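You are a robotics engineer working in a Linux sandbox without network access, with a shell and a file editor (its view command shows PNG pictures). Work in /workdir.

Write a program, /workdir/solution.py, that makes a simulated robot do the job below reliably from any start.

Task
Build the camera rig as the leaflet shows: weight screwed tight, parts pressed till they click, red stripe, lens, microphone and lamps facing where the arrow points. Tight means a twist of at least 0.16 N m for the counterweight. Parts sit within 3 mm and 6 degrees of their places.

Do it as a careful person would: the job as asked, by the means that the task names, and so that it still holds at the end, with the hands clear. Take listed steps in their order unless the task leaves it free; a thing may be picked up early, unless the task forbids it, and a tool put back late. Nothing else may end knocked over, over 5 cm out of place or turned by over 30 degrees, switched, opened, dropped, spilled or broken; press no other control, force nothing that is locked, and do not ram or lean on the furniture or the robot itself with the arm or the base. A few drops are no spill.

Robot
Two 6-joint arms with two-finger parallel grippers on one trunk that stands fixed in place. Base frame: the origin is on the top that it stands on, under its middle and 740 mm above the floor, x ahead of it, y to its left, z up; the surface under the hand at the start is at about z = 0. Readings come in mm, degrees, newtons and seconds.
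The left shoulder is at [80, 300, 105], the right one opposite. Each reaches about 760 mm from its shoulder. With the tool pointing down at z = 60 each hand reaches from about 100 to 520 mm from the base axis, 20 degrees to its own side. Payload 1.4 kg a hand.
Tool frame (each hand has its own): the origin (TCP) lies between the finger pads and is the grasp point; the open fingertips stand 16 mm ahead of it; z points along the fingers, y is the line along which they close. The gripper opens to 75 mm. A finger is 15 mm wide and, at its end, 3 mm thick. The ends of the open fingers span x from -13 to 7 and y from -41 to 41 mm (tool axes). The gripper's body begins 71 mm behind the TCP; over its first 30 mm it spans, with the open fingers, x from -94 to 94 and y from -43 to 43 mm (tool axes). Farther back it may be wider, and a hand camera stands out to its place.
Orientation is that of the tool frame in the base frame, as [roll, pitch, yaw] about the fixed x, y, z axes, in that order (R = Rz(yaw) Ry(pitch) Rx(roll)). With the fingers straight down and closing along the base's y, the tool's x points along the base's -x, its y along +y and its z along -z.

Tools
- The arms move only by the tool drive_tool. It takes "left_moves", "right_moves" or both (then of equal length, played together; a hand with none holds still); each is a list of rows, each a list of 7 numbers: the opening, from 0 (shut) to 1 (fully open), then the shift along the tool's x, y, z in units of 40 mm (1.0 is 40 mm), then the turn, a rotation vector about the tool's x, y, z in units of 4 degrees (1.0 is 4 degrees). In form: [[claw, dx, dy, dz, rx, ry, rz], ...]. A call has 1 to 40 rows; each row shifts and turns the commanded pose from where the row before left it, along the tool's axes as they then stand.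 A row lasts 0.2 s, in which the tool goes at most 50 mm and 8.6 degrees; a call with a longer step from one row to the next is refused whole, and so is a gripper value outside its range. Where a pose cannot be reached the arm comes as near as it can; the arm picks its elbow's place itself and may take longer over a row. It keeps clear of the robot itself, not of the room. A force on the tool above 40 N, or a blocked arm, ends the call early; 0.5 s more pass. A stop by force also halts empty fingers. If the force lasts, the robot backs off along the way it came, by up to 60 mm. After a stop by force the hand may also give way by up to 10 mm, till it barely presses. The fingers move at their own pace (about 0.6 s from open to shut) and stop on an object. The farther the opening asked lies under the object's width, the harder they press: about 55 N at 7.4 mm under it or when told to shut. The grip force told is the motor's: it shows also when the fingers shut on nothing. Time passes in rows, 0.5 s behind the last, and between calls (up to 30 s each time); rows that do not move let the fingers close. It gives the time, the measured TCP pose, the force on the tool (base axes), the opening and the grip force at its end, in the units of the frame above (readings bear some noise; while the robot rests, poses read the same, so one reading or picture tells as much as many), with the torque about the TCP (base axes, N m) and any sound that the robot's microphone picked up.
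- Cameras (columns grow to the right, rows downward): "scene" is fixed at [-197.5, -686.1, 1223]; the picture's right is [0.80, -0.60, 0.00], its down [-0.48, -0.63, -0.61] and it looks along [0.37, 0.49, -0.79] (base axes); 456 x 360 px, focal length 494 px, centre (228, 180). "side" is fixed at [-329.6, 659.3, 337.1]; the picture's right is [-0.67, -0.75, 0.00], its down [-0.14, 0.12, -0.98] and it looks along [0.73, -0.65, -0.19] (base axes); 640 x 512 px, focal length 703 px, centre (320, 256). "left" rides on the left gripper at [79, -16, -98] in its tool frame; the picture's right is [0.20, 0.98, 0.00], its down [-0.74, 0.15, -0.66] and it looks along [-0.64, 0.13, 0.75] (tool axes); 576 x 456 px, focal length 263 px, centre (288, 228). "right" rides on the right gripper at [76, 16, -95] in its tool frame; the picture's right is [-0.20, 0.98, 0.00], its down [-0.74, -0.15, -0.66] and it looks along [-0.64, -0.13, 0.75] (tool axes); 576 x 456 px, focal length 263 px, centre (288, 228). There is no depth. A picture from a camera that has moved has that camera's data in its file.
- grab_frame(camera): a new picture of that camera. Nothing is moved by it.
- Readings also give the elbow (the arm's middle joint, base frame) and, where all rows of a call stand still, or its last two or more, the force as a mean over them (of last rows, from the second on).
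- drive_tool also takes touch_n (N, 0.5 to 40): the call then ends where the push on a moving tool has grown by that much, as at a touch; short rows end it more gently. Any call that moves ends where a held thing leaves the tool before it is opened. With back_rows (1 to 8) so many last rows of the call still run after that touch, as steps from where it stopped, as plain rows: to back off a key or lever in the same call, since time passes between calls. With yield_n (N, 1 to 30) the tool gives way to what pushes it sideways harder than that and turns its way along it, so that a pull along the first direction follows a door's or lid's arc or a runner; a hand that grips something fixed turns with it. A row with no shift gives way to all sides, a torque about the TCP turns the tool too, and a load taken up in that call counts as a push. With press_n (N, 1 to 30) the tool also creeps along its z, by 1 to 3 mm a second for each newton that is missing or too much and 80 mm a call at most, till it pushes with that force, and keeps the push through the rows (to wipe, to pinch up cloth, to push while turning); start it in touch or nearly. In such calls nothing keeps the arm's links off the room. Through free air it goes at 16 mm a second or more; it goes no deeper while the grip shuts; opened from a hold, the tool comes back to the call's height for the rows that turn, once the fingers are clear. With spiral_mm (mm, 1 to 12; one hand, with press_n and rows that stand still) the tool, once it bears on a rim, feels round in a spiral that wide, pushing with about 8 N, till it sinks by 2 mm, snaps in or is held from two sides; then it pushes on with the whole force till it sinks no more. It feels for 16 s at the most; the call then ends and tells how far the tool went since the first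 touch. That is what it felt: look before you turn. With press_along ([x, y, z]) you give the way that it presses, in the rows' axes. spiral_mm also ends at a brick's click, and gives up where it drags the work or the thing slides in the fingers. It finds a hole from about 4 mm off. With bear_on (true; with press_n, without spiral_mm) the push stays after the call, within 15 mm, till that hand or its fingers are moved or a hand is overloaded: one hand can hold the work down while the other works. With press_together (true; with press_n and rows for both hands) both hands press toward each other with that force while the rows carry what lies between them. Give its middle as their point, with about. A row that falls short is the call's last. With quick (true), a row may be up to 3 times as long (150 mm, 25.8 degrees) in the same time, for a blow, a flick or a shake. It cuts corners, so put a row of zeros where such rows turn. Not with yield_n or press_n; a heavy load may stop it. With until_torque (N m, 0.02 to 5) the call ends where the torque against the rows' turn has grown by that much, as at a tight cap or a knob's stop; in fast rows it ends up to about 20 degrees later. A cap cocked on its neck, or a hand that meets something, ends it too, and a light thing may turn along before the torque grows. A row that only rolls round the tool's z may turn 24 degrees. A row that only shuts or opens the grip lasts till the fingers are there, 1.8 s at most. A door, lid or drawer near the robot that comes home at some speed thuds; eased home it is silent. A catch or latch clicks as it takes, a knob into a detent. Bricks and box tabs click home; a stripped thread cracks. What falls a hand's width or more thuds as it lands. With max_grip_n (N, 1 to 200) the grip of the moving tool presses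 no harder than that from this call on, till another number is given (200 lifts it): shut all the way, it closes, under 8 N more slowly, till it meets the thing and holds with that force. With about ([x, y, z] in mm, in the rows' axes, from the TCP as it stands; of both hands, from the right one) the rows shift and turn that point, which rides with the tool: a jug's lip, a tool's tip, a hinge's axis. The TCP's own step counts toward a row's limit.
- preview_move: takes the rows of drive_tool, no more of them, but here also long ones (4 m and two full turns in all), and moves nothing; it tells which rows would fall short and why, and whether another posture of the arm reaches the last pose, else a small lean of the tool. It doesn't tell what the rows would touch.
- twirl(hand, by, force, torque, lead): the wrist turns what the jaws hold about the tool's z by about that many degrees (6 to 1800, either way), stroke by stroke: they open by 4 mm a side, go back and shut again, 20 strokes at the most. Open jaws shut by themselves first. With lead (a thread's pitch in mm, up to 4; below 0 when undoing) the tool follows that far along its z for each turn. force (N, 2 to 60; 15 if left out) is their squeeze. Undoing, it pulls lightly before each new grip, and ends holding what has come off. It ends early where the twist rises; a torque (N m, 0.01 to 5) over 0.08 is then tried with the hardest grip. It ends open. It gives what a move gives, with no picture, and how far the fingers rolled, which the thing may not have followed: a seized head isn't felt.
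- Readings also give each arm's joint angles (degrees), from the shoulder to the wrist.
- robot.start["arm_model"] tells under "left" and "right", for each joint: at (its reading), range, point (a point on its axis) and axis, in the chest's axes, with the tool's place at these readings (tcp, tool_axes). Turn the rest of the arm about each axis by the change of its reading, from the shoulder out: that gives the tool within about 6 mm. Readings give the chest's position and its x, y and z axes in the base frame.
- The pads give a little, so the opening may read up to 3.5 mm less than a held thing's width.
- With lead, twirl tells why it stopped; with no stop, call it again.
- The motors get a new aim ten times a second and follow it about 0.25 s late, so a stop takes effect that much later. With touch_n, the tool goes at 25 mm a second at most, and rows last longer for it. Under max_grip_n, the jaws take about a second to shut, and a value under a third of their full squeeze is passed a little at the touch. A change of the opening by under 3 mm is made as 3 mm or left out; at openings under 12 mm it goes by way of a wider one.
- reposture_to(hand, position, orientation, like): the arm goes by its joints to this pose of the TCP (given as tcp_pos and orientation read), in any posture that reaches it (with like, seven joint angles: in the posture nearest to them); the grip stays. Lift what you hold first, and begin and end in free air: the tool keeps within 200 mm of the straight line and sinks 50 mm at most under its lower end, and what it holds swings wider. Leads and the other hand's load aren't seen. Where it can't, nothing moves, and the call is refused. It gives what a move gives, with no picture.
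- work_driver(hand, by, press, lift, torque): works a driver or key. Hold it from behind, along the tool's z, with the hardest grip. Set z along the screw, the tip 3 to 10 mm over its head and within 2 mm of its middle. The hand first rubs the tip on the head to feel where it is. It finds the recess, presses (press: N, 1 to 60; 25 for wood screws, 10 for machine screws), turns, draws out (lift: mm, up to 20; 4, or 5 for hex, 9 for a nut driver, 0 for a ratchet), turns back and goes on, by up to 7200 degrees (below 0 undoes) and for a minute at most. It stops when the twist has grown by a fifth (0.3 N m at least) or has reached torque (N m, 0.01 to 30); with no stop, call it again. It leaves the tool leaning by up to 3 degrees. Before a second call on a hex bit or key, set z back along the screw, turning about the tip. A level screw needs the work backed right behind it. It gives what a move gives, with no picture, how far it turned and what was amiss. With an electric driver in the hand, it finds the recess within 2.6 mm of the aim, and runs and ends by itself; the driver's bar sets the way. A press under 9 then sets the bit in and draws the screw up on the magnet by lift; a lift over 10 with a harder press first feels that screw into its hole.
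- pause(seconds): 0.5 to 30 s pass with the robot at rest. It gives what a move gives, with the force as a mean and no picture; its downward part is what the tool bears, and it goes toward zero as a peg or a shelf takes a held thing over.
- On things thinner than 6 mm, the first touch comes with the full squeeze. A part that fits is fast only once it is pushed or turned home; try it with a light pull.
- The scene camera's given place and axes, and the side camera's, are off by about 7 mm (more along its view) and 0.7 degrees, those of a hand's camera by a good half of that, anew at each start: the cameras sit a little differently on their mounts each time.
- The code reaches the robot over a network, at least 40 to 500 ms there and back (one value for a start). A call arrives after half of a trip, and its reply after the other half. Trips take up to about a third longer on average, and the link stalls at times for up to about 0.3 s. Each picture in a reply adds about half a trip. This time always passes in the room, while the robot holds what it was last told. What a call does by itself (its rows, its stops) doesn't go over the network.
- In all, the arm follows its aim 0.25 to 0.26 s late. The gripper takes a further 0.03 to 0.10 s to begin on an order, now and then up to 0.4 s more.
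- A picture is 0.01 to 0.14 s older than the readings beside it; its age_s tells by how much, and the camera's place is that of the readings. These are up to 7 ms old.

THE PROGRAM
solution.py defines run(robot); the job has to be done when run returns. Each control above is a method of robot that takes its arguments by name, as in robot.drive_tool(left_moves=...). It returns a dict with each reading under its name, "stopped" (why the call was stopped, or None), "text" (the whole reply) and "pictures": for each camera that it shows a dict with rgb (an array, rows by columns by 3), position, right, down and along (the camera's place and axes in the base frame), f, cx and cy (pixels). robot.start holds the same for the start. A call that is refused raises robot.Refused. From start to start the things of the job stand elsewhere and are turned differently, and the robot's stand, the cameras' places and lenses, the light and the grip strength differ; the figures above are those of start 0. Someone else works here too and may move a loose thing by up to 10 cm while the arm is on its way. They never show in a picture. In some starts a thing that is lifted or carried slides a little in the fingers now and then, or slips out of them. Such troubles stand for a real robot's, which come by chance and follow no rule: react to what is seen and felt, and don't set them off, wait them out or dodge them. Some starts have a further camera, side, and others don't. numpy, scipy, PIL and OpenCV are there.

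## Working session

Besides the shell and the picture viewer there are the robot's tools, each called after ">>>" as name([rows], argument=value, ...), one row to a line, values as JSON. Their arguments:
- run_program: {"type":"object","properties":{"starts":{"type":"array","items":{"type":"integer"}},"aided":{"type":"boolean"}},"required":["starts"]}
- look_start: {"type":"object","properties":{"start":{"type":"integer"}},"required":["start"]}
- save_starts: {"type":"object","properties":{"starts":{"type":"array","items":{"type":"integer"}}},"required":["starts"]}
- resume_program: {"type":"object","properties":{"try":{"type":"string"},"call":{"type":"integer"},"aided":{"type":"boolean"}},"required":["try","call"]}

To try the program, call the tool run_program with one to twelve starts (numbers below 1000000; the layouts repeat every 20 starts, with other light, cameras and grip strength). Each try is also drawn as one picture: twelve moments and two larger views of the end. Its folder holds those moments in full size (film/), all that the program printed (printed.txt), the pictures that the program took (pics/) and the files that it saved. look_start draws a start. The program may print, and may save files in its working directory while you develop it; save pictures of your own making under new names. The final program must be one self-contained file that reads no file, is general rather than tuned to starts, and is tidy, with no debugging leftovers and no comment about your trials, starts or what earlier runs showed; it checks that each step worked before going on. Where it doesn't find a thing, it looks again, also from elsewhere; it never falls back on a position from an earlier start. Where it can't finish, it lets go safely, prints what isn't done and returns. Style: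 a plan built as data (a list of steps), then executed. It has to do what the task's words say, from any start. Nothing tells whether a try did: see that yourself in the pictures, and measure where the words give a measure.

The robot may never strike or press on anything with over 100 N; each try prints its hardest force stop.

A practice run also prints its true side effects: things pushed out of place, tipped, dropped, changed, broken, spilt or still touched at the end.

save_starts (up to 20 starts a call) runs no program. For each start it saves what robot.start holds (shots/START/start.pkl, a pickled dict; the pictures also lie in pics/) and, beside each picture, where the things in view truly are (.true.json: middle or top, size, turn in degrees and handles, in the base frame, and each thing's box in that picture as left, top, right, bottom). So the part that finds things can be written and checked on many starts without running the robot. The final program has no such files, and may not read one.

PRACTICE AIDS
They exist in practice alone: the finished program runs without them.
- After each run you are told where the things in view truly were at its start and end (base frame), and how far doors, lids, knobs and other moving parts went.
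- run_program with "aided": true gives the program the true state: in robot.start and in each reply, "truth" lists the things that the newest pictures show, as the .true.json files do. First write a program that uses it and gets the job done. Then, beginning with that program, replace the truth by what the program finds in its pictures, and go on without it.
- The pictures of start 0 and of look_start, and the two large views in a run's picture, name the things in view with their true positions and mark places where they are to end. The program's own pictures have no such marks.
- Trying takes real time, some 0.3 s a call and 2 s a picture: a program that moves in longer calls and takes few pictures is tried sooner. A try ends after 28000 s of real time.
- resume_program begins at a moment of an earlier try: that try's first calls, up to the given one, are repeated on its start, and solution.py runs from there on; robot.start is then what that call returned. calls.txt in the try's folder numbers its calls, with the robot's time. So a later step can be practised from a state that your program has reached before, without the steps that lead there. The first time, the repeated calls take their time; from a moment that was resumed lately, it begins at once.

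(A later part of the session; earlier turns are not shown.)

```bash
cd /workdir && cat src/d_vision.py
```

```text
# ---------------------------------------------------------------- edges in pictures


def ramp(value, zero, one):
    """Runs from -1 through 0 at zero to +1 at one."""
    return np.clip((value - zero) / (one - zero), -1, 1)


def likeness(image):
    """For each stuff and pixel, from -25 (unlike) up: how much the pixel speaks for that stuff."""
    pixels = image[::4, ::4].reshape(-1, 3)
    pale = pixels[pixels[:, 2] >= np.percentile(pixels[:, 2], 88)]
    r, g, b = np.moveaxis(image / np.median(pale, 0).astype(np.float32), 2, 0)
    high, low = np.maximum(np.maximum(r, g), b), np.minimum(np.minimum(r, g), b)
    hue = (high - low) / (high + 0.1)
    grey = ramp(hue, 0.24, 0.16)
    dark = np.minimum(ramp(high, 0.47, 0.32), np.maximum(grey, ramp(high, 0.25, 0.15)))
    red = np.minimum(ramp((r - g) / (r + 0.1), 0.18, 0.33), ramp((g - b) / (r + 0.1), 0.16, 0.1))
    orange = np.minimum(ramp((r - b) / (r + 0.1), 0.4, 0.47), ramp((g - b) / (r + 0.1), 0.08, 0.14))
    white = np.minimum(ramp(high, 0.62, 0.75), ramp(hue, 0.17, 0.11))
    maps = {'white': white, 'black': dark, 'mirror': 0.3 * dark, 'red': 4 * cv2.dilate(np.maximum(red, -0.3), np.ones((3, 3))),
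            'blue': ramp((b - r) / (b + 0.1), 0.15, 0.3), 'orange': orange, 'brown': orange,
            'foam': np.minimum(ramp(high, 0.62, 0.52), grey), 'panel': -0.15 - 0.45 * dark,
            'steel': 0.4 * grey - 0.2 * dark - 0.2, 'plastic': ramp(hue, 0.22, 0.15),
            'cloth': np.where((r > g) & (g > b), ramp(hue, 0.44, 0.52), ramp(hue, 0.14, 0.24)), 'print': np.where(high > 0.62, white, 0.3 * grey - 0.3)}
    return np.array([25 * maps.get(name, 0 * r) for name in STUFF]).astype(np.int8)


class View:
    """A picture with the estimated pose of its camera."""

    def __init__(self, picture):
        self.rgb = np.asarray(picture['rgb'], np.uint8)
        self.image = cv2.GaussianBlur(self.rgb.astype(np.float32), (0, 0), 0.7)
        self.f = float(picture['f'])
        self.centre = np.array([picture['cx'], picture['cy']]) - 0.5
        axes = np.array([picture['right'], picture['down'], picture['along']], float).T
        self.T = pose(picture['position'], Rotation.from_matrix(axes).as_matrix())
        self.blind = np.zeros(self.rgb.shape[:2], bool)
        self.likeness = likeness(self.image)
        self.arm = self.reading = self.opening = self.robot = None

    def hide(self, pieces, balls, margin):
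        """Marks as blind what convex pieces and balls cover, both given in the camera's frame."""
        h, w = self.blind.shape
        rays = unit(self.rays(np.mgrid[1.5:w:4, 1.5:h:4].T))
        along = rays @ balls[:, :3].T
        covered = (along > 0) & ((balls[:, :3] ** 2).sum(1) - along ** 2 < (balls[:, 3] + 6) ** 2)
        mask = cv2.resize(covered.any(2).astype(np.uint8), (w, h), interpolation=cv2.INTER_NEAREST)
        for piece in pieces:
            cv2.fillConvexPoly(mask, cv2.convexHull(self.project(piece).round().astype(np.int32)), 1)
        self.blind = cv2.dilate(mask, cv2.getStructuringElement(cv2.MORPH_ELLIPSE, (2 * margin + 1,) * 2)) > 0

    def project(self, points):
        """Pixels of points given in the camera's frame."""
        return points[..., :2] / np.maximum(points[..., 2:], 1e-3) * self.f + self.centre

    def rays(self, pixels):
        return np.concatenate([(pixels - self.centre) / self.f, np.ones_like(pixels[..., :1])], -1)

    def sees(self, pixels, margin=3):
        h, w = self.blind.shape
        x, y = pixels[..., 0], pixels[..., 1]
        inside = (x > margin) & (x < w - 1 - margin) & (y > margin) & (y < h - 1 - margin)
        return inside & ~self.blind[np.clip(y, 0, h - 1).astype(int), np.clip(x, 0, w - 1).astype(int)]

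    def sample(self, pixels, image=None):
        grid = pixels.astype(np.float32).reshape(len(pixels), -1, 2)
        values = cv2.remap(self.image if image is None else image, grid, None, cv2.INTER_LINEAR,
                           borderMode=cv2.BORDER_REPLICATE)
        return values.reshape(*pixels.shape[:-1], -1)


def cast(rays, scene, skip=None):
    """Depth and stuff first met by each ray; scene lists (shape, pose in the camera's frame).

    skip is (index in scene, solid for each ray): the solid that this ray passes through."""
    depth, stuff = np.full(len(rays), np.inf), np.zeros(len(rays), int)
    directions = unit(rays)
    for k, (shape, T) in enumerate(scene):
        middle = apply(T, shape.middle)
        along = directions @ middle
        near = np.flatnonzero((middle @ middle - along ** 2 < shape.radius ** 2) & (along > -shape.radius))
        if not len(near):
            continue
        t = shape.entries(inv(T)[:3, 3], rays[near] @ T[:3, :3])
        if skip and skip[0] == k:
            own = np.flatnonzero(skip[1][near] >= 0)
            t[own, skip[1][near][own]] = np.inf
        first, t = t.argmin(1), t.min(1)
        closer = t < depth[near]
        depth[near[closer]], stuff[near[closer]] = t[closer], shape.stuff[first[closer]]
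    return depth, stuff


class Outline:
    """The edge points of one shape that a view should show, with the stuff on both sides."""

    def __init__(self, view, scene, k, creases=False, most=400):
        shape, T = scene[k]
        sight = shape.points - inv(T)[:3, 3]
        left, right = (shape.left * sight).sum(1) < 0, (shape.right * sight).sum(1) < 0
        rim = left != right
        index = np.flatnonzero(rim | (creases & left & right & shape.sharp))
        pixels = view.project(apply(T, shape.points[index]))
        index = index[view.sees(pixels) & (apply(T, shape.points[index])[:, 2] > 20)]
        stride = int(np.ceil(max(len(index), 1) / most))
        index = index[::stride]
        rim, outward = rim[index], unit(shape.left[index] + shape.right[index])
        across = unit(cross(shape.tangents[index], sight[index]))
        across *= np.where((across * outward).sum(1) < 0, -1, 1)[:, None]
        points = shape.points[index] + shape.rounding[index, None] * np.where(rim[:, None], across, outward)
        seen = apply(T, points)
        pixels = view.project(seen)
        normals = unit((across @ T[:3, :3].T)[:, :2])
        length = np.linalg.norm(view.project(seen + shape.tangents[index] @ T[:3, :3].T) - pixels, axis=1)
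        n, own = len(index), shape.owner[index]
        rays = view.rays(np.concatenate([pixels, pixels - 1.2 * normals, pixels + 1.5 * normals]))
        depth, stuff = cast(rays, scene, (k, np.r_[own, np.full(n, -1), np.where(rim, own, -1)]))
        depth, stuff = depth.reshape(3, n) - seen[:, 2], stuff.reshape(3, n)
        keep = (depth[0] > -0.7) & (depth[2] > -5) & view.sees(pixels)
        keep &= (stuff[1] == shape.stuff[own]) | (depth[1] > 5)
        self.index, self.points, self.pixels = index[keep], points[keep], pixels[keep]
        self.normals, self.inner, self.outer = normals[keep], shape.stuff[own][keep], stuff[2][keep]
        self.weight = np.minimum(length * shape.length[index] * stride / 3, 1.5)[keep]
        self.contrast = PALETTE[self.outer] - PALETTE[self.inner]
        self.faint = np.linalg.norm(self.contrast, axis=1) < 30
        self.weight *= np.where(self.faint, 0.25, 1)

    def match(self, view, reach):
        """Finds the likely edges within reach (pixels) along each point's normal."""
        steps = np.arange(-reach - 2, reach + 2.01, 0.5)
        line = self.pixels[:, None] + steps[None, :, None] * self.normals[:, None]
        along = self.normals[:, None, ::-1] * [1, -1]
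        colours = sum(view.sample(line + s * along) for s in (-1, 0, 1)) / 3
        slope = colours[:, 2:] - colours[:, :-2]
        size = np.maximum(np.linalg.norm(self.contrast, axis=1), 30)[:, None]
        rise = (slope * self.contrast[:, None]).sum(2) / size
        either = self.faint | (self.inner == STUFF['steel']) | (self.outer == STUFF['steel'])
        rise = np.where(self.faint[:, None], np.abs(slope.sum(2)) / 1.7, rise)
        full = np.where(either, 0.08, 0.13)[:, None] * size + 4
        before, peak, after = rise[:, :-2], rise[:, 1:-1], rise[:, 2:]
        crest = (peak > before) & (peak >= after) & (peak > 0.25 * full + 1) & view.sees(line[:, 2:-2], 1)
        quality = np.where(crest, np.minimum(peak / full, 1) * (0.4 + 0.6 * peak / (rise.max(1)[:, None] + 1e-3)), 0)
        place = steps[2:-2] + 0.25 * (before - after) / np.minimum(before - 2 * peak + after, -1e-6)
        best = np.argsort(-quality, 1)[:, :4]
        self.quality = np.take_along_axis(quality, best, 1)
        self.offsets = np.where(self.quality > 0, np.take_along_axis(place, best, 1), 0)

    def slopes(self, view, T):
        """How far each point moves along its normal (pixels) for a step of the shape at pose T."""
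        seen = apply(T, self.points)
        z = seen[:, 2:]
        pull = np.c_[self.normals, -(self.normals * seen[:, :2] / z).sum(1)] * view.f / z @ T[:3, :3]
        return np.c_[pull, cross(self.points, pull)]

    def doubt(self, view, T, cov):
        """The outline's standard deviation in pixels, given that of the pose."""
        J = self.slopes(view, T)
        return float(np.sqrt(np.average(((J @ cov) * J).sum(1), weights=self.weight)))

    def residuals(self, view, T, blur):
        """Each point's distance from its edge (pixels), and how far that edge is believed."""
        moved = ((view.project(apply(T, self.points)) - self.pixels) * self.normals).sum(1)
        errors = self.offsets - moved[:, None]
        belief = self.quality / (1 + (errors / blur) ** 2 / 3) ** 3
        total = belief.sum(1)
        return (belief * errors).sum(1) / (total + 1e-9), np.minimum(total, 1)

    def evidence(self, view, T, blur, radius):
        """Information matrix and pull on the pose. However many edges, they only tell so much."""
        residual, belief = self.residuals(view, T, blur)
        J, weight = self.slopes(view, T), self.weight * belief / blur ** 2
        H, g = J.T @ (J * weight[:, None]), J.T @ (weight * residual)
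        floor = 0.3 * (blur / 0.7) ** 1.5 * max(1, norm(T[:3, 3]) / 300)
        damping = np.linalg.inv(np.eye(6) + H * np.repeat([floor, floor / radius], 3) ** 2)
        return damping @ H, damping @ g

    def support(self, view, T):
        """The length of outline that should show clearly, and the share of it that does."""
        weight = self.weight * np.where(self.faint, 0.1, 1)
        belief = self.residuals(view, T, 1.6)[1]
        return float(weight.sum()), float(weight @ np.minimum(2 * belief, 1) / weight.sum())
```

```bash
cd /workdir && cat src/e_arm.py src/f_world.py
```

```text
# ---------------------------------------------------------------- the arms

JOINT_PLACES = np.array([(0, 0, 0), (20, 0, 0), (0, 0, 264.1), (0, 0, 252.2), (0, 0, 74.0), (0, 0, 0)])
JOINT_AXES = (2, 1, 1, 1, 0, 2)
JOINT_RANGES = np.array([(-110, 110), (-60, 116), (18, 159), (-72, 100), (-80, 80), (-116, 116)], float)
WRIST_TO_TCP = np.array([44.0, 0, 166.3])
LINK_MASSES = ((1, 1.4, (0, 0, 132)), (2, 1.0, (0, 0, 126)), (3, 0.45, (-40, 0, 74)),
               (4, 0.4, (0, 0, 35)), (5, 0.7, (9, 0, 86)))
FULL_OPENING = 75.0
# A finger's cross-sections: z, lowest x, highest x, thickness.
FINGER = np.array([(15.5, -4, 7.5, 3), (0, -16, 9, 6), (-20, -33, 10, 12), (-38, -47, 11, 17), (-62, -64, 11, 23)])


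def link_frames(q):
    """The frames of the six links and of the tool at joint angles q, from the shoulder's base."""
    angles = np.radians(q)
    frames = np.empty(angles.shape[:-1] + (7, 4, 4))
    T = np.eye(4)
    for j, axis in enumerate(JOINT_AXES):
        step = np.tile(pose(JOINT_PLACES[j]), angles.shape[:-1] + (1, 1))
        a, b = (axis + 1) % 3, (axis + 2) % 3
        step[..., a, a] = step[..., b, b] = np.cos(angles[..., j])
        step[..., b, a] = np.sin(angles[..., j])
        step[..., a, b] = -step[..., b, a]
        frames[..., j, :, :] = T = T @ step
    frames[..., 6, :, :] = T @ pose(WRIST_TO_TCP)
    return frames


def solve_joints(T):
    """Joint angles for tool poses T. Out of reach, the elbow comes out straight."""
    shoulder, upper, fore, link = np.linalg.norm(JOINT_PLACES[1:5], axis=1)
    wrist = T[..., :3, 3] - T[..., :3, :3] @ WRIST_TO_TCP
    heading = np.arctan2(wrist[..., 1], wrist[..., 0])
    outward = np.stack([np.cos(heading), np.sin(heading), 0 * heading], -1)
    x, z = T[..., :3, 0], T[..., :3, 2]
    pitch = np.arctan2((z * outward).sum(-1), z[..., 2]) % (2 * np.pi)
    side = np.arcsin(np.clip((z * cross(outward, EZ)).sum(-1), -1, 1))
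    hinge = np.cos(pitch)[..., None] * outward - np.sin(pitch)[..., None] * EZ
    roll = np.arctan2((x * cross(z, hinge)).sum(-1), (x * hinge).sum(-1))
    r = (wrist * outward).sum(-1) - shoulder - link * np.sin(pitch)
    h = wrist[..., 2] - link * np.cos(pitch)
    elbow = np.arccos(np.clip((r * r + h * h - upper ** 2 - fore ** 2) / (2 * upper * fore), -1, 1))
    lean = np.arctan2(r, h) - np.arctan2(fore * np.sin(elbow), upper + fore * np.cos(elbow))
    return np.degrees(np.stack([heading, lean, elbow, pitch - lean - elbow, side, roll], -1))


def gravity_torques(frames):
    torques = np.zeros(frames.shape[:-3] + (6,))
    for link, mass, place in LINK_MASSES:
        middle = frames[..., link, :3, :] @ np.r_[place, 1]
        for j in range(link + 1):
            moment = cross(middle - frames[..., j, :3, 3], -9.81e-3 * mass * EZ)
            torques[..., j] += (moment * frames[..., j, :3, JOINT_AXES[j]]).sum(-1)
    return torques


def finger_outlines(opening):
    """Corners of convex pieces that cover the fingers and their slide, in the tool's frame."""
    pieces = [box((-92, 8), max(opening + 46, 70), (-72, -61), 'hand').corners,
              box((-92, 10), 90, (-110, -72), 'hand').corners]
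    for side in (-1, 1):
        rings = [[(x, side * (opening / 2 + y), z) for x in (x0, x1) for y in (0, thick)]
                 for z, x0, x1, thick in FINGER]
        pieces += [np.array(a + b) for a, b in zip(rings, rings[1:])]
    return pieces


def ball_row(start, end, radius, count):
    return np.c_[np.linspace(start, end, count), np.full(count, radius)]


def finger_balls(opening):
    """Balls (x, y, z, radius) that fill both fingers."""
    rows = []
    for z in (14, 9, 3, -4, -12, -21, -32, -44, -56):
        x0, x1, thick = [np.interp(-z, -FINGER[:, 0], column) for column in FINGER.T[1:]]
        radius = thick / 2
        for side in (-1, 1):
            y = side * (opening / 2 + radius)
            rows.append(ball_row((x0 + radius / 2, y, z), (x1 - radius / 2, y, z), radius,
                                 int((x1 - x0) / (radius + 6)) + 2))
    return np.concatenate(rows)


WRIST_BALLS = ball_row((-44, 0, -105), (-44, 0, -180), 35, 4)


def hand_balls(opening, camera=np.array([80, 0, -97])):
    """Balls that fill the gripper with its fingers and its camera."""
    edge = max(32, opening / 2 + 10)
    return np.concatenate(
        [finger_balls(opening), WRIST_BALLS,
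         ball_row((-80, 0, -95), (-80, 0, -95), 22, 1), ball_row((-10, 0, -125), camera + (5, 0, -10), 11, 6),
         ball_row(camera + (9, 0, -9), camera + (9, 0, -9), 24, 1)]
        + [ball_row((-82, y, -70), (0, y, -70), 16, 5) for y in np.linspace(-edge, edge, 5)])


LINK_BALLS = ((1, ball_row((0, 0, 110), (0, 0, 264), 46, 4)), (2, ball_row((-45, 0, 10), (0, 0, 252), 40, 7)),
              (3, ball_row((-15, 0, 0), (-58, 0, 74), 42, 3)))


def tool_reading(reply, hand):
    R = Rotation.from_euler('xyz', reply[f'{hand}_orientation'], degrees=True).as_matrix()
    return pose(reply[f'{hand}_tcp_pos'], R)


class Arm:
    """One arm: its readings, and the estimate of how its true pose differs from them."""

    # The unknowns: joint offsets, sag and play under gravity, and small steps of
    # the base, of the camera's mount and of the tool (whatever else is left).
    OFFSET, SAG, PLAY, BASE, MOUNT, REST = (slice(6 * i, 6 * i + 6) for i in range(6))
    REST_SPREAD = spread(0.8, 0.2)
    SPREAD = np.r_[(1.5, 1.5, 1.5, 3.5, 3, 3), (0, 0.12, 0.12, 0.4, 0.4, 0.4), (0, 0.2, 0.2, 0.25, 0.25, 0.25),
                   spread(15, 0.5), spread(4, 0.5), REST_SPREAD]

    def __init__(self, name, start):
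        self.name = name
        self.side = 1 if name == 'left' else -1
        joints = np.array(start['arm_model'][name]['point']) + start['chest position']
        self.given_base = pose((*joints[0, :2], joints[1, 2]))
        self.errors = np.zeros(len(self.SPREAD))
        self.slots = None
        self.reading = tool_reading(start, name)
        self.claw = self.opening = start[f'{name}_opening']
        self.given_mount = inv(self.reading) @ View(start['pictures'][name]).T

    def correct(self, step):
        self.errors += step

    @property
    def base(self):
        return nudged(self.given_base, self.errors[self.BASE])

    @property
    def mount(self):
        return nudged(self.given_mount, self.errors[self.MOUNT])

    def deflection(self, q):
        torques = gravity_torques(link_frames(q))
        return (self.errors[self.OFFSET] + self.errors[self.SAG] * torques
                + self.errors[self.PLAY] * np.tanh(torques / 0.08))

    def joints(self, reading=None):
        """The true joint angles at a reading of the tool's pose."""
        q = solve_joints(inv(self.given_base) @ (self.reading if reading is None else reading))
        return q + self.deflection(q)

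    def place(self, reading=None):
        """The tool's true pose."""
        return nudged(self.tool_at(self.joints(reading)), self.errors[self.REST])

    def tool_at(self, q):
        return self.base @ link_frames(q)[..., 6, :, :]

    def solve(self, T):
        return solve_joints(inv(self.base) @ T)

    def eased(self, T):
        """The tool poses T, leant outwards about the TCP as far as the wrist needs to reach them."""
        T = T.copy()
        for _ in range(3):
            q = self.solve(T)
            excess = np.clip(q[..., 3] - min(self.errors[self.OFFSET][3], 0) - JOINT_RANGES[3, 1] + 4, 0, 15)
            heading = np.radians(q[..., 0])
            axis = np.stack([np.sin(heading), -np.cos(heading), 0 * heading], -1)
            lean = Rotation.from_rotvec((0.7 * np.radians(excess)[..., None] * axis).reshape(-1, 3))
            T[..., :3, :3] = lean.as_matrix().reshape(T[..., :3, :3].shape) @ T[..., :3, :3]
        return T

    def readings_for(self, T):
        """What the tool's pose reads when it truly is at T."""
        true = self.solve(T @ inv(nudged(np.eye(4), self.errors[self.REST])))
        q = true
        for _ in range(3):
            q = true - self.deflection(q)
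        return self.given_base @ link_frames(q)[..., 6, :, :]

    def margin(self, q):
        """Degrees to the nearest joint limit, both as read and as it truly is."""
        offset = self.errors[self.OFFSET]
        low, high = JOINT_RANGES[:, 0] + np.maximum(offset, 0), JOINT_RANGES[:, 1] + np.minimum(offset, 0)
        return np.minimum(q - low, high - q).min(-1)

    def jacobian(self, size):
        """The tool's step for a step of each unknown."""
        frames = link_frames(self.joints())
        back = inv(frames[6])
        turns = np.radians([adjoint(back @ frames[j])[:, 3 + axis] for j, axis in enumerate(JOINT_AXES)]).T
        torques = gravity_torques(frames)
        J = np.zeros((6, size))
        J[:, self.slots] = np.hstack([turns, turns * torques, turns * np.tanh(torques / 0.08),
                                      adjoint(back), np.zeros((6, 6)), np.eye(6)])
        return J

    def link_balls(self, q):
        """Balls that fill the links at joint angles q, in the base frame."""
        frames = self.base @ link_frames(q)
        return np.concatenate([carried(frames[..., link, :, :], balls) for link, balls in LINK_BALLS], -2)

    def hand_balls(self, opening):
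        return hand_balls(opening, self.mount[:3, 3])

    def balls(self):
        """Balls that fill the whole arm as it stands."""
        return np.concatenate([self.link_balls(self.joints()), carried(self.place(), self.hand_balls(self.opening))])


# ---------------------------------------------------------------- where everything is


class Body:
    """One thing. Its pose T is given in its parent's frame: the base, a hand or another body."""

    def __init__(self, name, part):
        self.name, self.part = name, part
        self.T = self.parent = self.slots = None

    @property
    def shape(self):
        return self.part.shape

    def correct(self, step):
        if self.T is not None:
            self.T = nudged(self.T, step)

    def place(self):
        return self.T if self.parent is None else self.parent.place() @ self.T

    def middle(self):
        return apply(self.place(), self.shape.middle)

    def jacobian(self, size):
        J = np.zeros((6, size)) if self.parent is None else adjoint(inv(self.T)) @ self.parent.jacobian(size)
        J[:, self.slots] += np.eye(6)
        return J


class World:
    """A joint estimate (a Kalman filter) of the arms' errors and the bodies' poses."""

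    def __init__(self, robot):
        self.robot = robot
        self.members, self.bodies, self.cov = [], [], np.zeros((0, 0))
        self.arms = [self.add(Arm(name, robot.start), Arm.SPREAD) for name in ('left', 'right')]
        for arm in self.arms:
            J = arm.jacobian(len(self.cov))[:3]
            self.cov = self.posterior(J.T @ J / 3.0 ** 2)

    def add(self, member, deviations):
        size = len(self.cov)
        member.slots = np.arange(size, size + len(deviations))
        self.cov = np.pad(self.cov, (0, len(deviations)))
        self.cov[member.slots, member.slots] = np.square(deviations)
        self.members.append(member)
        return member

    def new_body(self, name, part):
        self.bodies.append(self.add(Body(name, part), np.zeros(6)))
        return self.bodies[-1]

    def known(self):
        return [body for body in self.bodies if body.T is not None]

    def held_by(self, arm):
        return next((body for body in self.known() if body.parent is arm), None)

    def put(self, body, T, deviations, parent=None):
        """Sets a body's pose afresh; the deviations are along and about its parent's axes."""
        body.T, body.parent = T, parent
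        self.cov[body.slots], self.cov[:, body.slots] = 0, 0
        self.loosen(body, deviations)

    def rename(self, body, like):
        """Describes a symmetric body by a like pose."""
        A = adjoint(inv(like))
        body.T = body.T @ like
        self.cov[body.slots] = A @ self.cov[body.slots]
        self.cov[:, body.slots] = self.cov[:, body.slots] @ A.T

    def loosen(self, body, deviations):
        A = adjoint(pose(R=body.T[:3, :3].T))
        self.cov[np.ix_(body.slots, body.slots)] += A @ np.diag(np.square(deviations)) @ A.T

    def posterior(self, information):
        cov = np.linalg.solve(np.eye(len(self.cov)) + self.cov @ information, self.cov)
        return (cov + cov.T) / 2

    def read(self, reply):
        for arm in self.arms:
            self.stand(arm, tool_reading(reply, arm.name))
            arm.opening = reply[f'{arm.name}_opening']

    def stand(self, arm, reading):
        """Takes the arm to stand at this reading. Its leftover error fades as it moves."""
        distance, angle = gap(arm.reading, reading)
        keep, rest = np.exp(-distance / 250 - angle / 40 - 0.003), arm.slots[Arm.REST]
        arm.reading = reading
        arm.errors[Arm.REST] *= keep
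        self.cov[rest] *= keep
        self.cov[:, rest] *= keep
        self.cov[rest, rest] += (1 - keep ** 2) * Arm.REST_SPREAD ** 2

    def snap(self, arm):
        """A new view from a hand's camera."""
        view = View(self.robot.grab_frame(camera=arm.name)['pictures'][arm.name])
        self.stand(arm, view.T @ inv(arm.given_mount))
        view.arm, view.reading, view.opening = arm, arm.reading, arm.opening
        view.robot = np.concatenate([arm.link_balls(arm.joints())[:-3]] + [a.balls() for a in self.arms if a is not arm])
        self.mount_camera(view)
        return view

    def mount_camera(self, view):
        """Places a view's camera as now estimated, and blinds it where the robot shows."""
        arm = view.arm
        view.T = arm.place(view.reading) @ arm.mount
        doubt = np.sqrt(self.cov.diagonal()[arm.slots[Arm.MOUNT]][:3].max())
        view.hide([apply(inv(arm.mount), piece) for piece in finger_outlines(view.opening)],
                  carried(inv(view.T), view.robot), int(3 + 3 * doubt))

    def links(self, arm, bodies):
        """Each body's pose in the arm's camera, and its step for a step of each unknown."""
        size, back = len(self.cov), inv(arm.place() @ arm.mount)
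        camera = adjoint(inv(arm.mount)) @ arm.jacobian(size)
        camera[:, arm.slots[Arm.MOUNT]] += np.eye(6)
        seen = [back @ body.place() for body in bodies]
        return seen, [body.jacobian(size) - adjoint(inv(T)) @ camera for body, T in zip(bodies, seen)]

    def shift(self, step):
        for member in self.members:
            member.correct(step[member.slots])

    def hints(self, view, bodies):
        """Searches by colour for bodies whose outline is too uncertain to be matched at once.

        Returns a step of the unknowns that fits what it found, and the information to start from."""
        size, known = len(self.cov), self.known()
        information, pull = np.zeros((size, size)), np.zeros(size)
        seen, links = self.links(view.arm, known)
        scene = [(body.shape, T) for body, T in zip(known, seen)]
        for body in bodies:
            k, cov = known.index(body), self.posterior(information)
            outline, doubt = Outline(view, scene, k), links[k] @ cov @ links[k].T
            if outline.weight.sum() > 10 and outline.doubt(view, seen[k], doubt) > 3:
                others = [(b.part, T) for b, T in zip(known, seen) if b is not body and b.name != 'board']
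                expected = nudged(seen[k], links[k] @ cov @ pull)
                found = Silhouettes([view], [np.eye(4)], others).around(body.part, expected, doubt)
                weight = np.diag(spread(2.5, np.degrees(2.5 / body.shape.radius)) ** -2)
                information += links[k].T @ weight @ links[k]
                pull += links[k].T @ weight @ difference(seen[k], found)
        return self.posterior(information) @ pull, information

    def fit(self, view, doubtful=()):
        """Updates the estimate by the edges in a view, unless they disagree with it.

        Returns for each body how much of its outline should show, and what share of that does."""
        arm, bodies, size = view.arm, self.known(), len(self.cov)
        self.stand(arm, view.reading)
        moved, information = self.hints(view, doubtful)
        self.shift(moved)
        shown, fitting = {}, {body: True for body in bodies}
        for stage, least_blur in enumerate((1.6, 1.2, 0.9, 0.7, 0.7)):
            seen, links = self.links(arm, bodies)
            scene = [(body.shape, T) for body, T in zip(bodies, seen)]
            cov, outlines, blurs = self.posterior(information), {}, {}
            for k, body in enumerate(bodies):
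                outline = Outline(view, scene, k) if body.part.exact else None
                if outline and outline.weight.sum() > 2:
                    doubt = outline.doubt(view, seen[k], links[k] @ cov @ links[k].T)
                    blurs[k] = np.clip(1.5 * doubt, least_blur, 6 / (1 + stage))
                    outline.match(view, int(1.5 + 2.6 * blurs[k]))
                    outlines[k] = outline
            for _ in range(3):
                information, pull = np.zeros((size, size)), np.zeros(size)
                for k, outline in outlines.items():
                    if fitting[bodies[k]]:
                        H, g = outline.evidence(view, seen[k], blurs[k], bodies[k].shape.radius)
                        information += links[k].T @ H @ links[k]
                        pull += links[k].T @ g
                step = self.posterior(information) @ (pull + information @ moved) - moved
                self.shift(step)
                moved += step
                seen = [nudged(T, link @ step) for T, link in zip(seen, links)]
            shown = {bodies[k]: outline.support(view, seen[k]) for k, outline in outlines.items()}
            if stage >= 2:
                fitting.update({body: share > 0.5 for body, (_, share) in shown.items()})
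            if stage >= 3 and max(blurs.values(), default=0) < 0.8:
                break
        if sum(length * (share - 0.6) for length, share in shown.values()) > 0:
            self.cov = self.posterior(information)
        else:
            self.shift(-moved)
        view.T = arm.place() @ arm.mount
        return shown
```

```bash
cd /workdir && cat src/g_search.py src/h_planning.py
```

```text
# ---------------------------------------------------------------- finding things


class Silhouettes:
    """Scores poses of a part by how well the colours in some views agree with it."""

    def __init__(self, views, cameras, known):
        """cameras are the views' poses. known lists (part, pose) of things that hide or explain pixels."""
        self.views, self.cameras, self.depths, self.unexplained = views, cameras, [], []
        for view, camera in zip(views, cameras):
            h, w = view.blind.shape
            scene = [(part.shape, inv(camera) @ T) for part, T in known]
            depth, stuff = cast(view.rays(np.mgrid[2.5:w:6, 2.5:h:6].T.reshape(-1, 2)), scene)
            depth += np.where(np.isin(stuff, (STUFF['print'], STUFF['cloth'])), -15, 8)
            depth = cv2.resize(np.float32(depth).reshape(-(-h // 6), -1), (w, h), interpolation=cv2.INTER_NEAREST)
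            depth[view.blind] = depth[[0, -1]] = depth[:, [0, -1]] = -np.inf
            mask = np.zeros((h, w), np.uint8)
            for shape, T in (entry for entry, (part, _) in zip(scene, known) if part.exact):
                points = apply(T, shape.rims)
                ahead = points[:, 2] > 15
                pixels = np.clip(view.project(points), -4000, 4000).round().astype(np.int32)
                for k in np.unique(shape.owner[ahead]):
                    cv2.fillConvexPoly(mask, cv2.convexHull(pixels[ahead & (shape.owner == k)]), 1)
            self.depths.append(depth)
            self.unexplained.append(cv2.dilate(mask, np.ones((3, 3), np.uint8)) == 0)

    def lookup(self, k, points, stuff, perfect=False):
        """The likeness of points, given in the frame of view k's camera, to their stuff."""
        view = self.views[k]
        h, w = view.blind.shape
        scale = np.float32(view.f) / np.maximum(points[..., 2], np.float32(0.01))
        x = np.clip(points[..., 0] * scale + np.float32(view.centre[0] + 0.5), 0, w - 1).astype(np.int32)
        y = np.clip(points[..., 1] * scale + np.float32(view.centre[1] + 0.5), 0, h - 1).astype(np.int32)
        pixel = y * w + x
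        value = np.int8(25) if perfect else view.likeness.take(stuff * h * w + pixel)
        return value * ((points[..., 2] < self.depths[k].take(pixel)) & ((value < 0) | self.unexplained[k].take(pixel)))

    def score(self, part, poses, perfect=False):
        """The area that agrees, less what disagrees or spills into the halo; if perfect, all the area in view."""
        skin, total = part.skin, np.zeros(len(poses))
        for k, camera in enumerate(self.cameras):
            T = (inv(camera) @ poses).astype(np.float32)
            middle = T[:, :3, :3] @ part.shape.middle + T[:, :3, 3]
            radius, view = part.shape.radius, self.views[k]
            near = np.flatnonzero((np.abs(middle[:, :2]) - radius < (middle[:, 2:] + radius) * view.centre / view.f).all(1))
            T, middle = T[near], middle[near]
            facing = (-(middle[:, None] @ T[:, :3, :3])[:, 0] @ DIRECTIONS.T).argmax(1)
            turn, shift = T[:, :3, :3].transpose(0, 2, 1), T[:, None, :3, 3]
            areas = skin.areas[facing]
            gain = (self.lookup(k, skin.points.astype(np.float32) @ turn + shift, skin.stuff, perfect) * areas).sum(1)
            if not perfect:
                gain -= areas.sum(1) * np.maximum(self.lookup(k, skin.halos[facing] @ turn + shift, skin.main), 0).mean(1)
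            closeness = (400 / np.maximum(np.linalg.norm(middle, axis=1), 80)) ** 1.5
            total[near] += closeness * gain / 25
        return total

    def around(self, part, T, cov):
        """The best pose near T, drawn with the covariance of a step from it."""
        chance = np.random.default_rng(0)
        values, vectors = np.linalg.eigh(cov)
        root = vectors * np.sqrt(np.maximum(values, 0))
        mean, width = np.zeros(6), 1.5 * np.eye(6)
        for _ in range(9):
            draws = mean + chance.normal(size=(400, 6)) @ width
            steps = draws @ root.T
            scores = self.score(part, T @ stepped(steps))
            scores -= 0.004 * np.abs(scores).max() * (draws ** 2).sum(1)
            best = draws[np.argsort(-scores)[:40]]
            mean, width = best.mean(0), np.linalg.cholesky(1.3 * np.cov(best.T) + 1e-4 * np.eye(6)).T
        return nudged(T, root @ mean)

    def spots(self, stuff, heights, count, unlikely):
        """Places above the table at which the views agree best with a stuff."""
        grid = np.mgrid[110:690:8, -720:720:8].astype(np.float32).transpose(1, 2, 0)
        votes = np.full(grid.shape[:2], -np.inf)
        for height in heights:
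            points = np.concatenate([grid, np.full_like(grid[..., :1], height)], -1)
            layer = sum(self.lookup(k, apply(inv(camera), points), stuff).astype(float)
                        for k, camera in enumerate(self.cameras))
            votes = np.maximum(votes, ndimage.uniform_filter(layer, 2))
        votes[np.hypot(grid[..., 0] - 60, 1.3 * np.maximum(np.abs(grid[..., 1]) - 300, 0)) > 640] = 0
        votes[unlikely(points)] *= 0.1
        spots = []
        while len(spots) < count and votes.max() > 5:
            spots.append(grid[np.unravel_index(votes.argmax(), votes.shape)])
            votes[np.linalg.norm(grid - spots[-1], axis=2) < 22] = 0
        return spots


def stepped(steps):
    """The poses that these steps lead to."""
    T = np.tile(np.eye(4), (len(steps), 1, 1))
    T[:, :3, :3], T[:, :3, 3] = Rotation.from_rotvec(steps[:, 3:]).as_matrix(), steps[:, :3]
    return T


SIDES_DOWN = [np.eye(3), rot(EX, 90), rot(EX, -90), rot(EY, 90), rot(EY, -90), rot(EX, 180)]


class Finder:
    """Looks for one body in views whose cameras are placed, given the other bodies."""

    def __init__(self, world, views, body):
        self.views, self.body, self.part = views, body, body.part
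        self.loose = len(self.part.grasps) > 0
        self.others = [other for other in world.known() if other is not body]
        self.floors = [other for other in self.others if other.name in ('board', 'foot') and self.loose]
        known = [(b.part, b.place()) for b in self.others if b.name != 'board' or not self.part.exact]
        self.silhouettes = Silhouettes(views, [view.T for view in views], known)

    def rested(self, poses):
        """The poses, raised or lowered until the part lies on the table, the board or the foot."""
        points = carried(poses, self.part.balls)[..., :3]
        floor = np.full(points.shape[:2], BOARD_TOP if self.body.name in ('foot', 'stand') else 0.0)
        for other in self.floors:
            _, _, high, rounding = other.part.boxes[0]
            over = (np.abs(apply(inv(other.place()), points)[..., :2]) < high[:2]).all(2)
            floor[over] = np.maximum(floor[over], other.place()[2, 3] + high[2] + rounding)
        poses = poses.copy()
        poses[:, 2, 3] += (floor - points[..., 2]).max(1)
        return poses

    def candidates(self, count):
        """Distinct poses that explain the pictures' colours best."""
        part, chance = self.part, np.random.default_rng(0)
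        middle, loose = part.shape.middle, self.loose
        spots = self.silhouettes.spots(part.skin.main, np.linspace(6, BOARD_TOP + 0.8 * part.shape.high[2], 4), 50 if loose else 80,
                                       self.in_furniture)
        if not spots:
            return []
        yaws = [rot(EZ, yaw) for yaw in range(0, 360, 20)]
        turns = np.array([yaw @ R for R in SIDES_DOWN[:6 if loose else 1] for yaw in yaws])
        poses = np.tile(np.eye(4), (len(spots) * len(turns), 1, 1))
        poses[:, :3, :3] = np.tile(turns, (len(spots), 1, 1))
        poses[:, :3, 3] = np.repeat(np.pad(spots, ((0, 0), (0, 1))), len(turns), 0) - poses[:, :3, :3] @ middle
        poses = self.rested(poses)
        scores = self.rate(poses)
        for scale, keep in zip(np.geomspace(1, 0.1, 12), np.geomspace(70, 3 * count, 12).astype(int)):
            chosen = self.distinct(poses, scores, keep)
            poses, scores = poses[chosen], scores[chosen]
            parents = np.repeat(poses, 900 // keep, 0)
            n, mm = len(parents), 8 + 0.1 * part.shape.radius
            steps = scale * chance.normal(size=(n, 6)) * spread((mm, mm, 0), (16, 16, 14))
            steps[:, 3:5] *= loose * (chance.random((n, 1)) < 0.4)
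            steps[:, 3:] *= chance.random((n, 1)) < 0.7
            about, moves = parents[:, :3] @ np.r_[middle, 1], stepped(steps)
            moves[:, :3, 3] += about - (moves[:, :3, :3] @ about[:, :, None])[:, :, 0]
            children = self.rested(moves @ parents)
            poses, scores = np.r_[poses, children], np.r_[scores, self.rate(children)]
        return poses[self.distinct(poses, scores, count, 2)]

    def rate(self, poses):
        """The colour score: a little less for poses that lean or lie, much less inside a tub or the leaflet."""
        scores = self.silhouettes.score(self.part, poses)
        lean = np.arccos(np.minimum(np.abs(poses[:, 2, :3]).max(1), 1))
        doubt = 0.12 * np.minimum(lean, 0.3) + 0.02 * (poses[:, 2, 2] < 0.7)
        return scores - np.abs(scores) * (doubt + 0.8 * self.in_furniture(poses[:, :3] @ np.r_[self.part.shape.middle, 1]))

    def in_furniture(self, points):
        inside = np.zeros(points.shape[:-1], bool)
        for other in (other for other in self.others if not other.part.exact):
            xy = apply(inv(other.place()), points)[..., :2]
            inside |= ((xy > other.shape.low[:2] + 6) & (xy < other.shape.high[:2] - 6)).all(-1)
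        return inside

    def distinct(self, poses, scores, count, apartness=1):
        """Indices of the best poses, leaving out those close to a better one."""
        shape, chosen, free = self.part.shape, [], scores.copy()
        probes = np.c_[shape.middle + 0.5 * shape.radius * np.r_[np.eye(3), -np.eye(3)], np.ones(6)].T
        marks = (poses @ probes)[:, :3]
        while len(chosen) < count and np.isfinite(free.max()):
            chosen.append(free.argmax())
            near = np.flatnonzero(np.linalg.norm(marks.mean(2) - marks[chosen[-1]].mean(1), axis=1) < shape.radius)
            like = (poses[chosen[-1]] @ self.part.symmetries @ probes)[:, None, :3]
            apart = np.linalg.norm(marks[near] - like, axis=2).max(2).min(0)
            free[near[apart < apartness * min(0.25 * shape.radius, 20)]] = -np.inf
        return chosen

    def polish(self, T, flat=False):
        """Fits the pose to the edges in the views. Returns it with its outline's length and the share found."""
        shape, start = self.part.shape, T
        sizes = [view.sees(view.project(apply(inv(view.T) @ T, self.part.skin.points))).mean()
                 / norm(view.T[:3, 3] - apply(T, shape.middle)) for view in self.views]
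        views = [self.views[k] for k in np.argsort(sizes)[::-1][:6] if sizes[k] > 0]
        scenes = [[(b.shape, inv(view.T) @ b.place()) for b in self.others] for view in views]
        prior = np.diag((spread(8, 8) if self.loose and not flat else spread((8, 8, 0.01), (0.01, 0.01, 5))) ** -2)
        outlines = []
        for blur in (3, 1.8, 1.1, 0.8):
            outlines = [(view, Outline(view, [(shape, inv(view.T) @ T), *scene], 0, most=200))
                        for view, scene in zip(views, scenes)]
            outlines = [(view, outline) for view, outline in outlines if outline.weight.sum() > 1]
            for view, outline in outlines:
                outline.match(view, int(1.5 + 2.6 * blur))
            for _ in range(4):
                terms = [outline.evidence(view, inv(view.T) @ T, blur, shape.radius) for view, outline in outlines]
                T = nudged(T, np.linalg.solve(prior + sum(H for H, _ in terms),
                                              prior @ difference(T, start) + sum(g for _, g in terms)))
        shown = np.array([outline.support(view, inv(view.T) @ T) for view, outline in outlines] + [(1e-3, 0)])
        return T, shown[:, 0].sum(), np.average(shown[:, 1], weights=shown[:, 0])

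    def agreement(self, T):
        """From -1 to 1: how well the colours agree with a pose."""
        score, most = [self.silhouettes.score(self.part, T[None], perfect)[0] for perfect in (False, True)]
        return score / (most + 0.1 * self.part.skin.areas.sum(1).mean())

    def merit(self, T, length, share):
        fitting = length > 12 and share > 0.6 and self.agreement(T) > 0.15
        return self.rate(T[None])[0] * share ** 2 if fitting else 0

    def best(self, candidates):
        """The best of the candidates and of their like turned round, and whether it stands flat; or None."""
        if not self.part.exact:
            return next(((T, True) for T in candidates[:1] if self.agreement(T) > 0.4 and not self.in_furniture(apply(T, self.part.shape.middle))), None)
        fits = [self.polish(T) for T in candidates]
        if fits and len(self.part.symmetries) == 1:
            T = max(fits, key=lambda fit: self.merit(*fit))[0]
            fits.append(self.polish(T @ turned(pose(), rot(EZ, 180), self.part.shape.middle)))
        fit = max(fits, key=lambda fit: self.merit(*fit), default=None)
        if fit is None or self.merit(*fit) <= 0:
            return None
        T = fit[0]
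        if self.loose and angle_between(T[:3, 2], EZ) < 12:
            upright = turned(T, turn_between(T[:3, 2], EZ), apply(T, self.part.shape.middle))
            flat = self.polish(self.rested(upright[None])[0], flat=True)
            if flat[2] > fit[2] - 0.1 and self.merit(*flat) > 0.6 * self.merit(*fit):
                return flat[0], True
        return T, not self.loose


# ---------------------------------------------------------------- planning moves

HOME = np.array([0, -15, 81, 84, 0, 0], float)
BACK_OFF = 55.0
LIFT = 25.0
ENOUGH_ROOM = 25.0


class Failure(Exception):
    """A step that could not be done."""


class Room:
    """What one arm has to keep clear of, as rounded boxes, above the table."""

    def __init__(self, world, arm, without=(), alone=False):
        """alone is for plans that are carried out when the other arm is out of the way."""
        self.arm, self.boxes = arm, []
        for body in world.known():
            if body not in without and body.parent is not arm:
                place = body.place()
                for T, low, high, rounding in body.part.boxes:
                    self.add(place @ T, low, high, rounding)
        self.add(pose(), (-15, -15, 0), (15, 15, 85), 40)
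        self.add(pose(100 * EZ, rot(EY, -22)), (-5, -5, 0), (5, 5, 700), 25)
        for other in world.arms:
            self.add(other.base, (-20, -25, -100), (30, 25, 10), 30)
            if other is not arm and not alone:
                self.add(other.place(), (-80, -45, -190), (90, 45, 0), 25)
                for ball in other.link_balls(other.joints()):
                    self.add(pose(), ball[:3], ball[:3], ball[3] + 10)

    def add(self, T, low, high, rounding):
        middle, half = apply(T, np.add(low, high) / 2), np.subtract(high, low) / 2
        reach = np.abs(T[:3, :3]) @ half + rounding + ENOUGH_ROOM
        self.boxes.append([np.float32(v) for v in (middle, T[:3, :3], half, rounding, reach)])

    def clearance(self, balls, table=True):
        """The least distance from each set of balls to anything, up to ENOUGH_ROOM."""
        low, high = (balls[..., :3] - balls[..., 3:]).min(1), (balls[..., :3] + balls[..., 3:]).max(1)
        least = np.minimum(low[:, 2] if table else np.full(len(balls), np.inf), ENOUGH_ROOM)
        for middle, R, half, rounding, reach in self.boxes:
            near = np.flatnonzero(((low < middle + reach) & (high > middle - reach)).all(1) & (least > -5))
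            if len(near):
                out = np.abs((balls[near, :, :3] - middle).reshape(-1, 3) @ R) - half
                deepest = np.minimum(np.maximum(np.maximum(out[:, 0], out[:, 1]), out[:, 2]), 0)
                np.maximum(out, 0, out=out)
                distance = (np.sqrt(np.einsum('ij,ij->i', out, out)) + deepest).reshape(len(near), -1)
                least[near] = np.minimum(least[near], (distance - balls[near, :, 3]).min(1) - rounding)
        return least

    def arm_clearance(self, q, balls):
        """The clearance of the links and of these balls on the tool, at each of the joint angles q."""
        return np.minimum(self.clearance(self.arm.link_balls(q)), self.clearance(carried(self.arm.tool_at(q), balls)))

    def route(self, goal, balls):
        """Joint angles to go through, so that the arm and the balls on its tool stay clear."""
        arm, start = self.arm, self.arm.joints()
        ends = self.arm_clearance(np.array([start, goal]), balls)

        def raised(q, share):
            return q + share * (HOME - q) * [0, 1, 1, 1, 1, 0]

        def above(q, height):
            higher = arm.solve(shifted(arm.tool_at(q), height * EZ))
            return higher if arm.margin(higher) > 0 else raised(q, height / 200)

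        def slack(corners):
            q = np.concatenate([joint_steps(arm, a, b, 14, 5) for a, b in zip(corners, corners[1:])])
            tips = arm.tool_at(np.r_[[start, goal], q])[:, :3, 3]
            away = np.linalg.norm(tips[2:, None] - tips[:2], axis=2)
            needed = np.minimum((np.minimum(0.8 * ends, ends - 1) + 0.15 * away).min(1), ENOUGH_ROOM - 5)
            return (self.arm_clearance(q, balls) - needed).min()

        chance = np.random.default_rng(0)
        options = [[]] + [[raised((start + goal) / 2, share)] for share in (0.3, 0.6)]
        options += [[above(start, height), above(goal, height)] for height in (50, 100)]
        options += [[raised(start, share), raised(goal, share)] for share in (0.3, 0.6, 1)]
        options += [[above(start, 70), raised(start, share), raised(goal, share), above(goal, 70)] for share in (0.7, 1)]
        options += [[raised(q, chance.uniform(0, 1.2)) + chance.normal(0, [12, 8, 8, 12, 15, 25]) for q in (start, goal)]
                    for _ in range(150)]
        best, most = None, -10
        for vias in options:
            if all(arm.margin(q) > 0 for q in vias):
                room = slack([start, *vias, goal])
                if room > most:
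                    best, most = [start, *vias, goal], room
                if room >= 0:
                    break
        if best is None:
            raise Failure(f'no clear way for the {arm.name} arm')
        return best

    def ways_out(self, tools, balls, rises):
        """How an open hand best leaves the tool poses: two poses on its way, and the least room along it.

        It backs off along its fingers or, where rises allows it, goes straight up."""
        arm, poses, rooms = self.arm, [], []
        for way, allowed in ((-tools[:, :3, 2], True), (np.broadcast_to(EZ, (len(tools), 3)), rises)):
            stages = np.array([tools, tools])
            stages[..., :3, 3] += np.array([20, BACK_OFF])[:, None, None] * way
            stages = arm.eased(stages)
            q = arm.solve(stages)
            lean = np.degrees(np.arccos(np.minimum((stages[0, :, :3, 1] * tools[:, :3, 1]).sum(1), 1)))
            room = np.where((arm.margin(q).min(0) > 0) & (lean < 12) & allowed, ENOUGH_ROOM, -np.inf)
            if rooms:
                room[rooms[0] > 12] = -np.inf
            for stage, allowance in zip(q, (2, 6)):
                live = np.flatnonzero(room > 0)
                room[live] = np.minimum(room[live], self.arm_clearance(stage[live], balls) - allowance - lean[live] / 4)
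            poses.append(stages)
            rooms.append(room)
        return np.where((rooms[0] >= rooms[1])[:, None, None], *poses), np.maximum(*rooms)

    def grasp_costs(self, part, places, depth, wanted=True, skew=0):
        """For each place of a part and each grasp: the cost of taking it there, and in which of its like poses.

        depth is how far it has to go straight up. skew is a turn of the tool that the part is left to follow."""
        arm = self.arm
        tools = places[:, None, None] @ part.symmetries[:, None] @ (part.grasps @ pose(R=rot(EX, skew)))
        costs = np.full(tools.shape[:3], np.inf)
        possible = np.broadcast_to(wanted, costs.shape) & (tools[..., 2, 2] < 0.3)
        for grip in dict.fromkeys(part.grips):
            index = np.nonzero(possible & [grip is other for other in part.grips])
            q = arm.solve(np.array([tools[index], pose((depth + 1) * EZ) @ tools[index]]))
            margin, balls = arm.margin(q).min(0), arm.hand_balls(grip.opening(0))
            room = np.where(margin > 0, ENOUGH_ROOM, 0)
            room[room > 1] = self.arm_clearance(q[0, room > 1], balls)
            if (room > 1).any():
                index, margin, q, room = tuple(i[room > 1] for i in index), margin[room > 1], q[0, room > 1], room[room > 1]
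                lifted = arm.solve(arm.eased(pose((depth + LIFT) * EZ) @ tools[index]))
                room = np.min([room, self.ways_out(tools[index], balls, part.rises[index[2]])[1],
                               np.where(arm.margin(lifted) > 0, self.arm_clearance(lifted, balls) - 2, 0)], 0)
                strain = 6 / (margin + 3) + 6 / (np.abs(room) + 2) + 8 / (q[:, 2] + 1) + abs(skew) / 6
                costs[index] = np.where(room > 1, strain, np.inf)
        return costs.min(1), costs.argmin(1)


def joint_steps(arm, start, goal, mm, degrees):
    """Joint angles from start (left out) to goal, in steps of the tool no longer than given."""
    shares = np.linspace(0, 1, 25)
    tools = arm.tool_at(start + shares[:, None] * (goal - start))
    steps = np.array([gap(a, b) for a, b in zip(tools, tools[1:])]) / (mm, degrees)
    effort = np.r_[0, np.cumsum(steps.max(1) + 1e-6)]
    marks = np.linspace(0, effort[-1], int(np.ceil(effort[-1])) + 1)[1:]
    return start + np.interp(marks, effort, shares)[:, None] * (goal - start)
```

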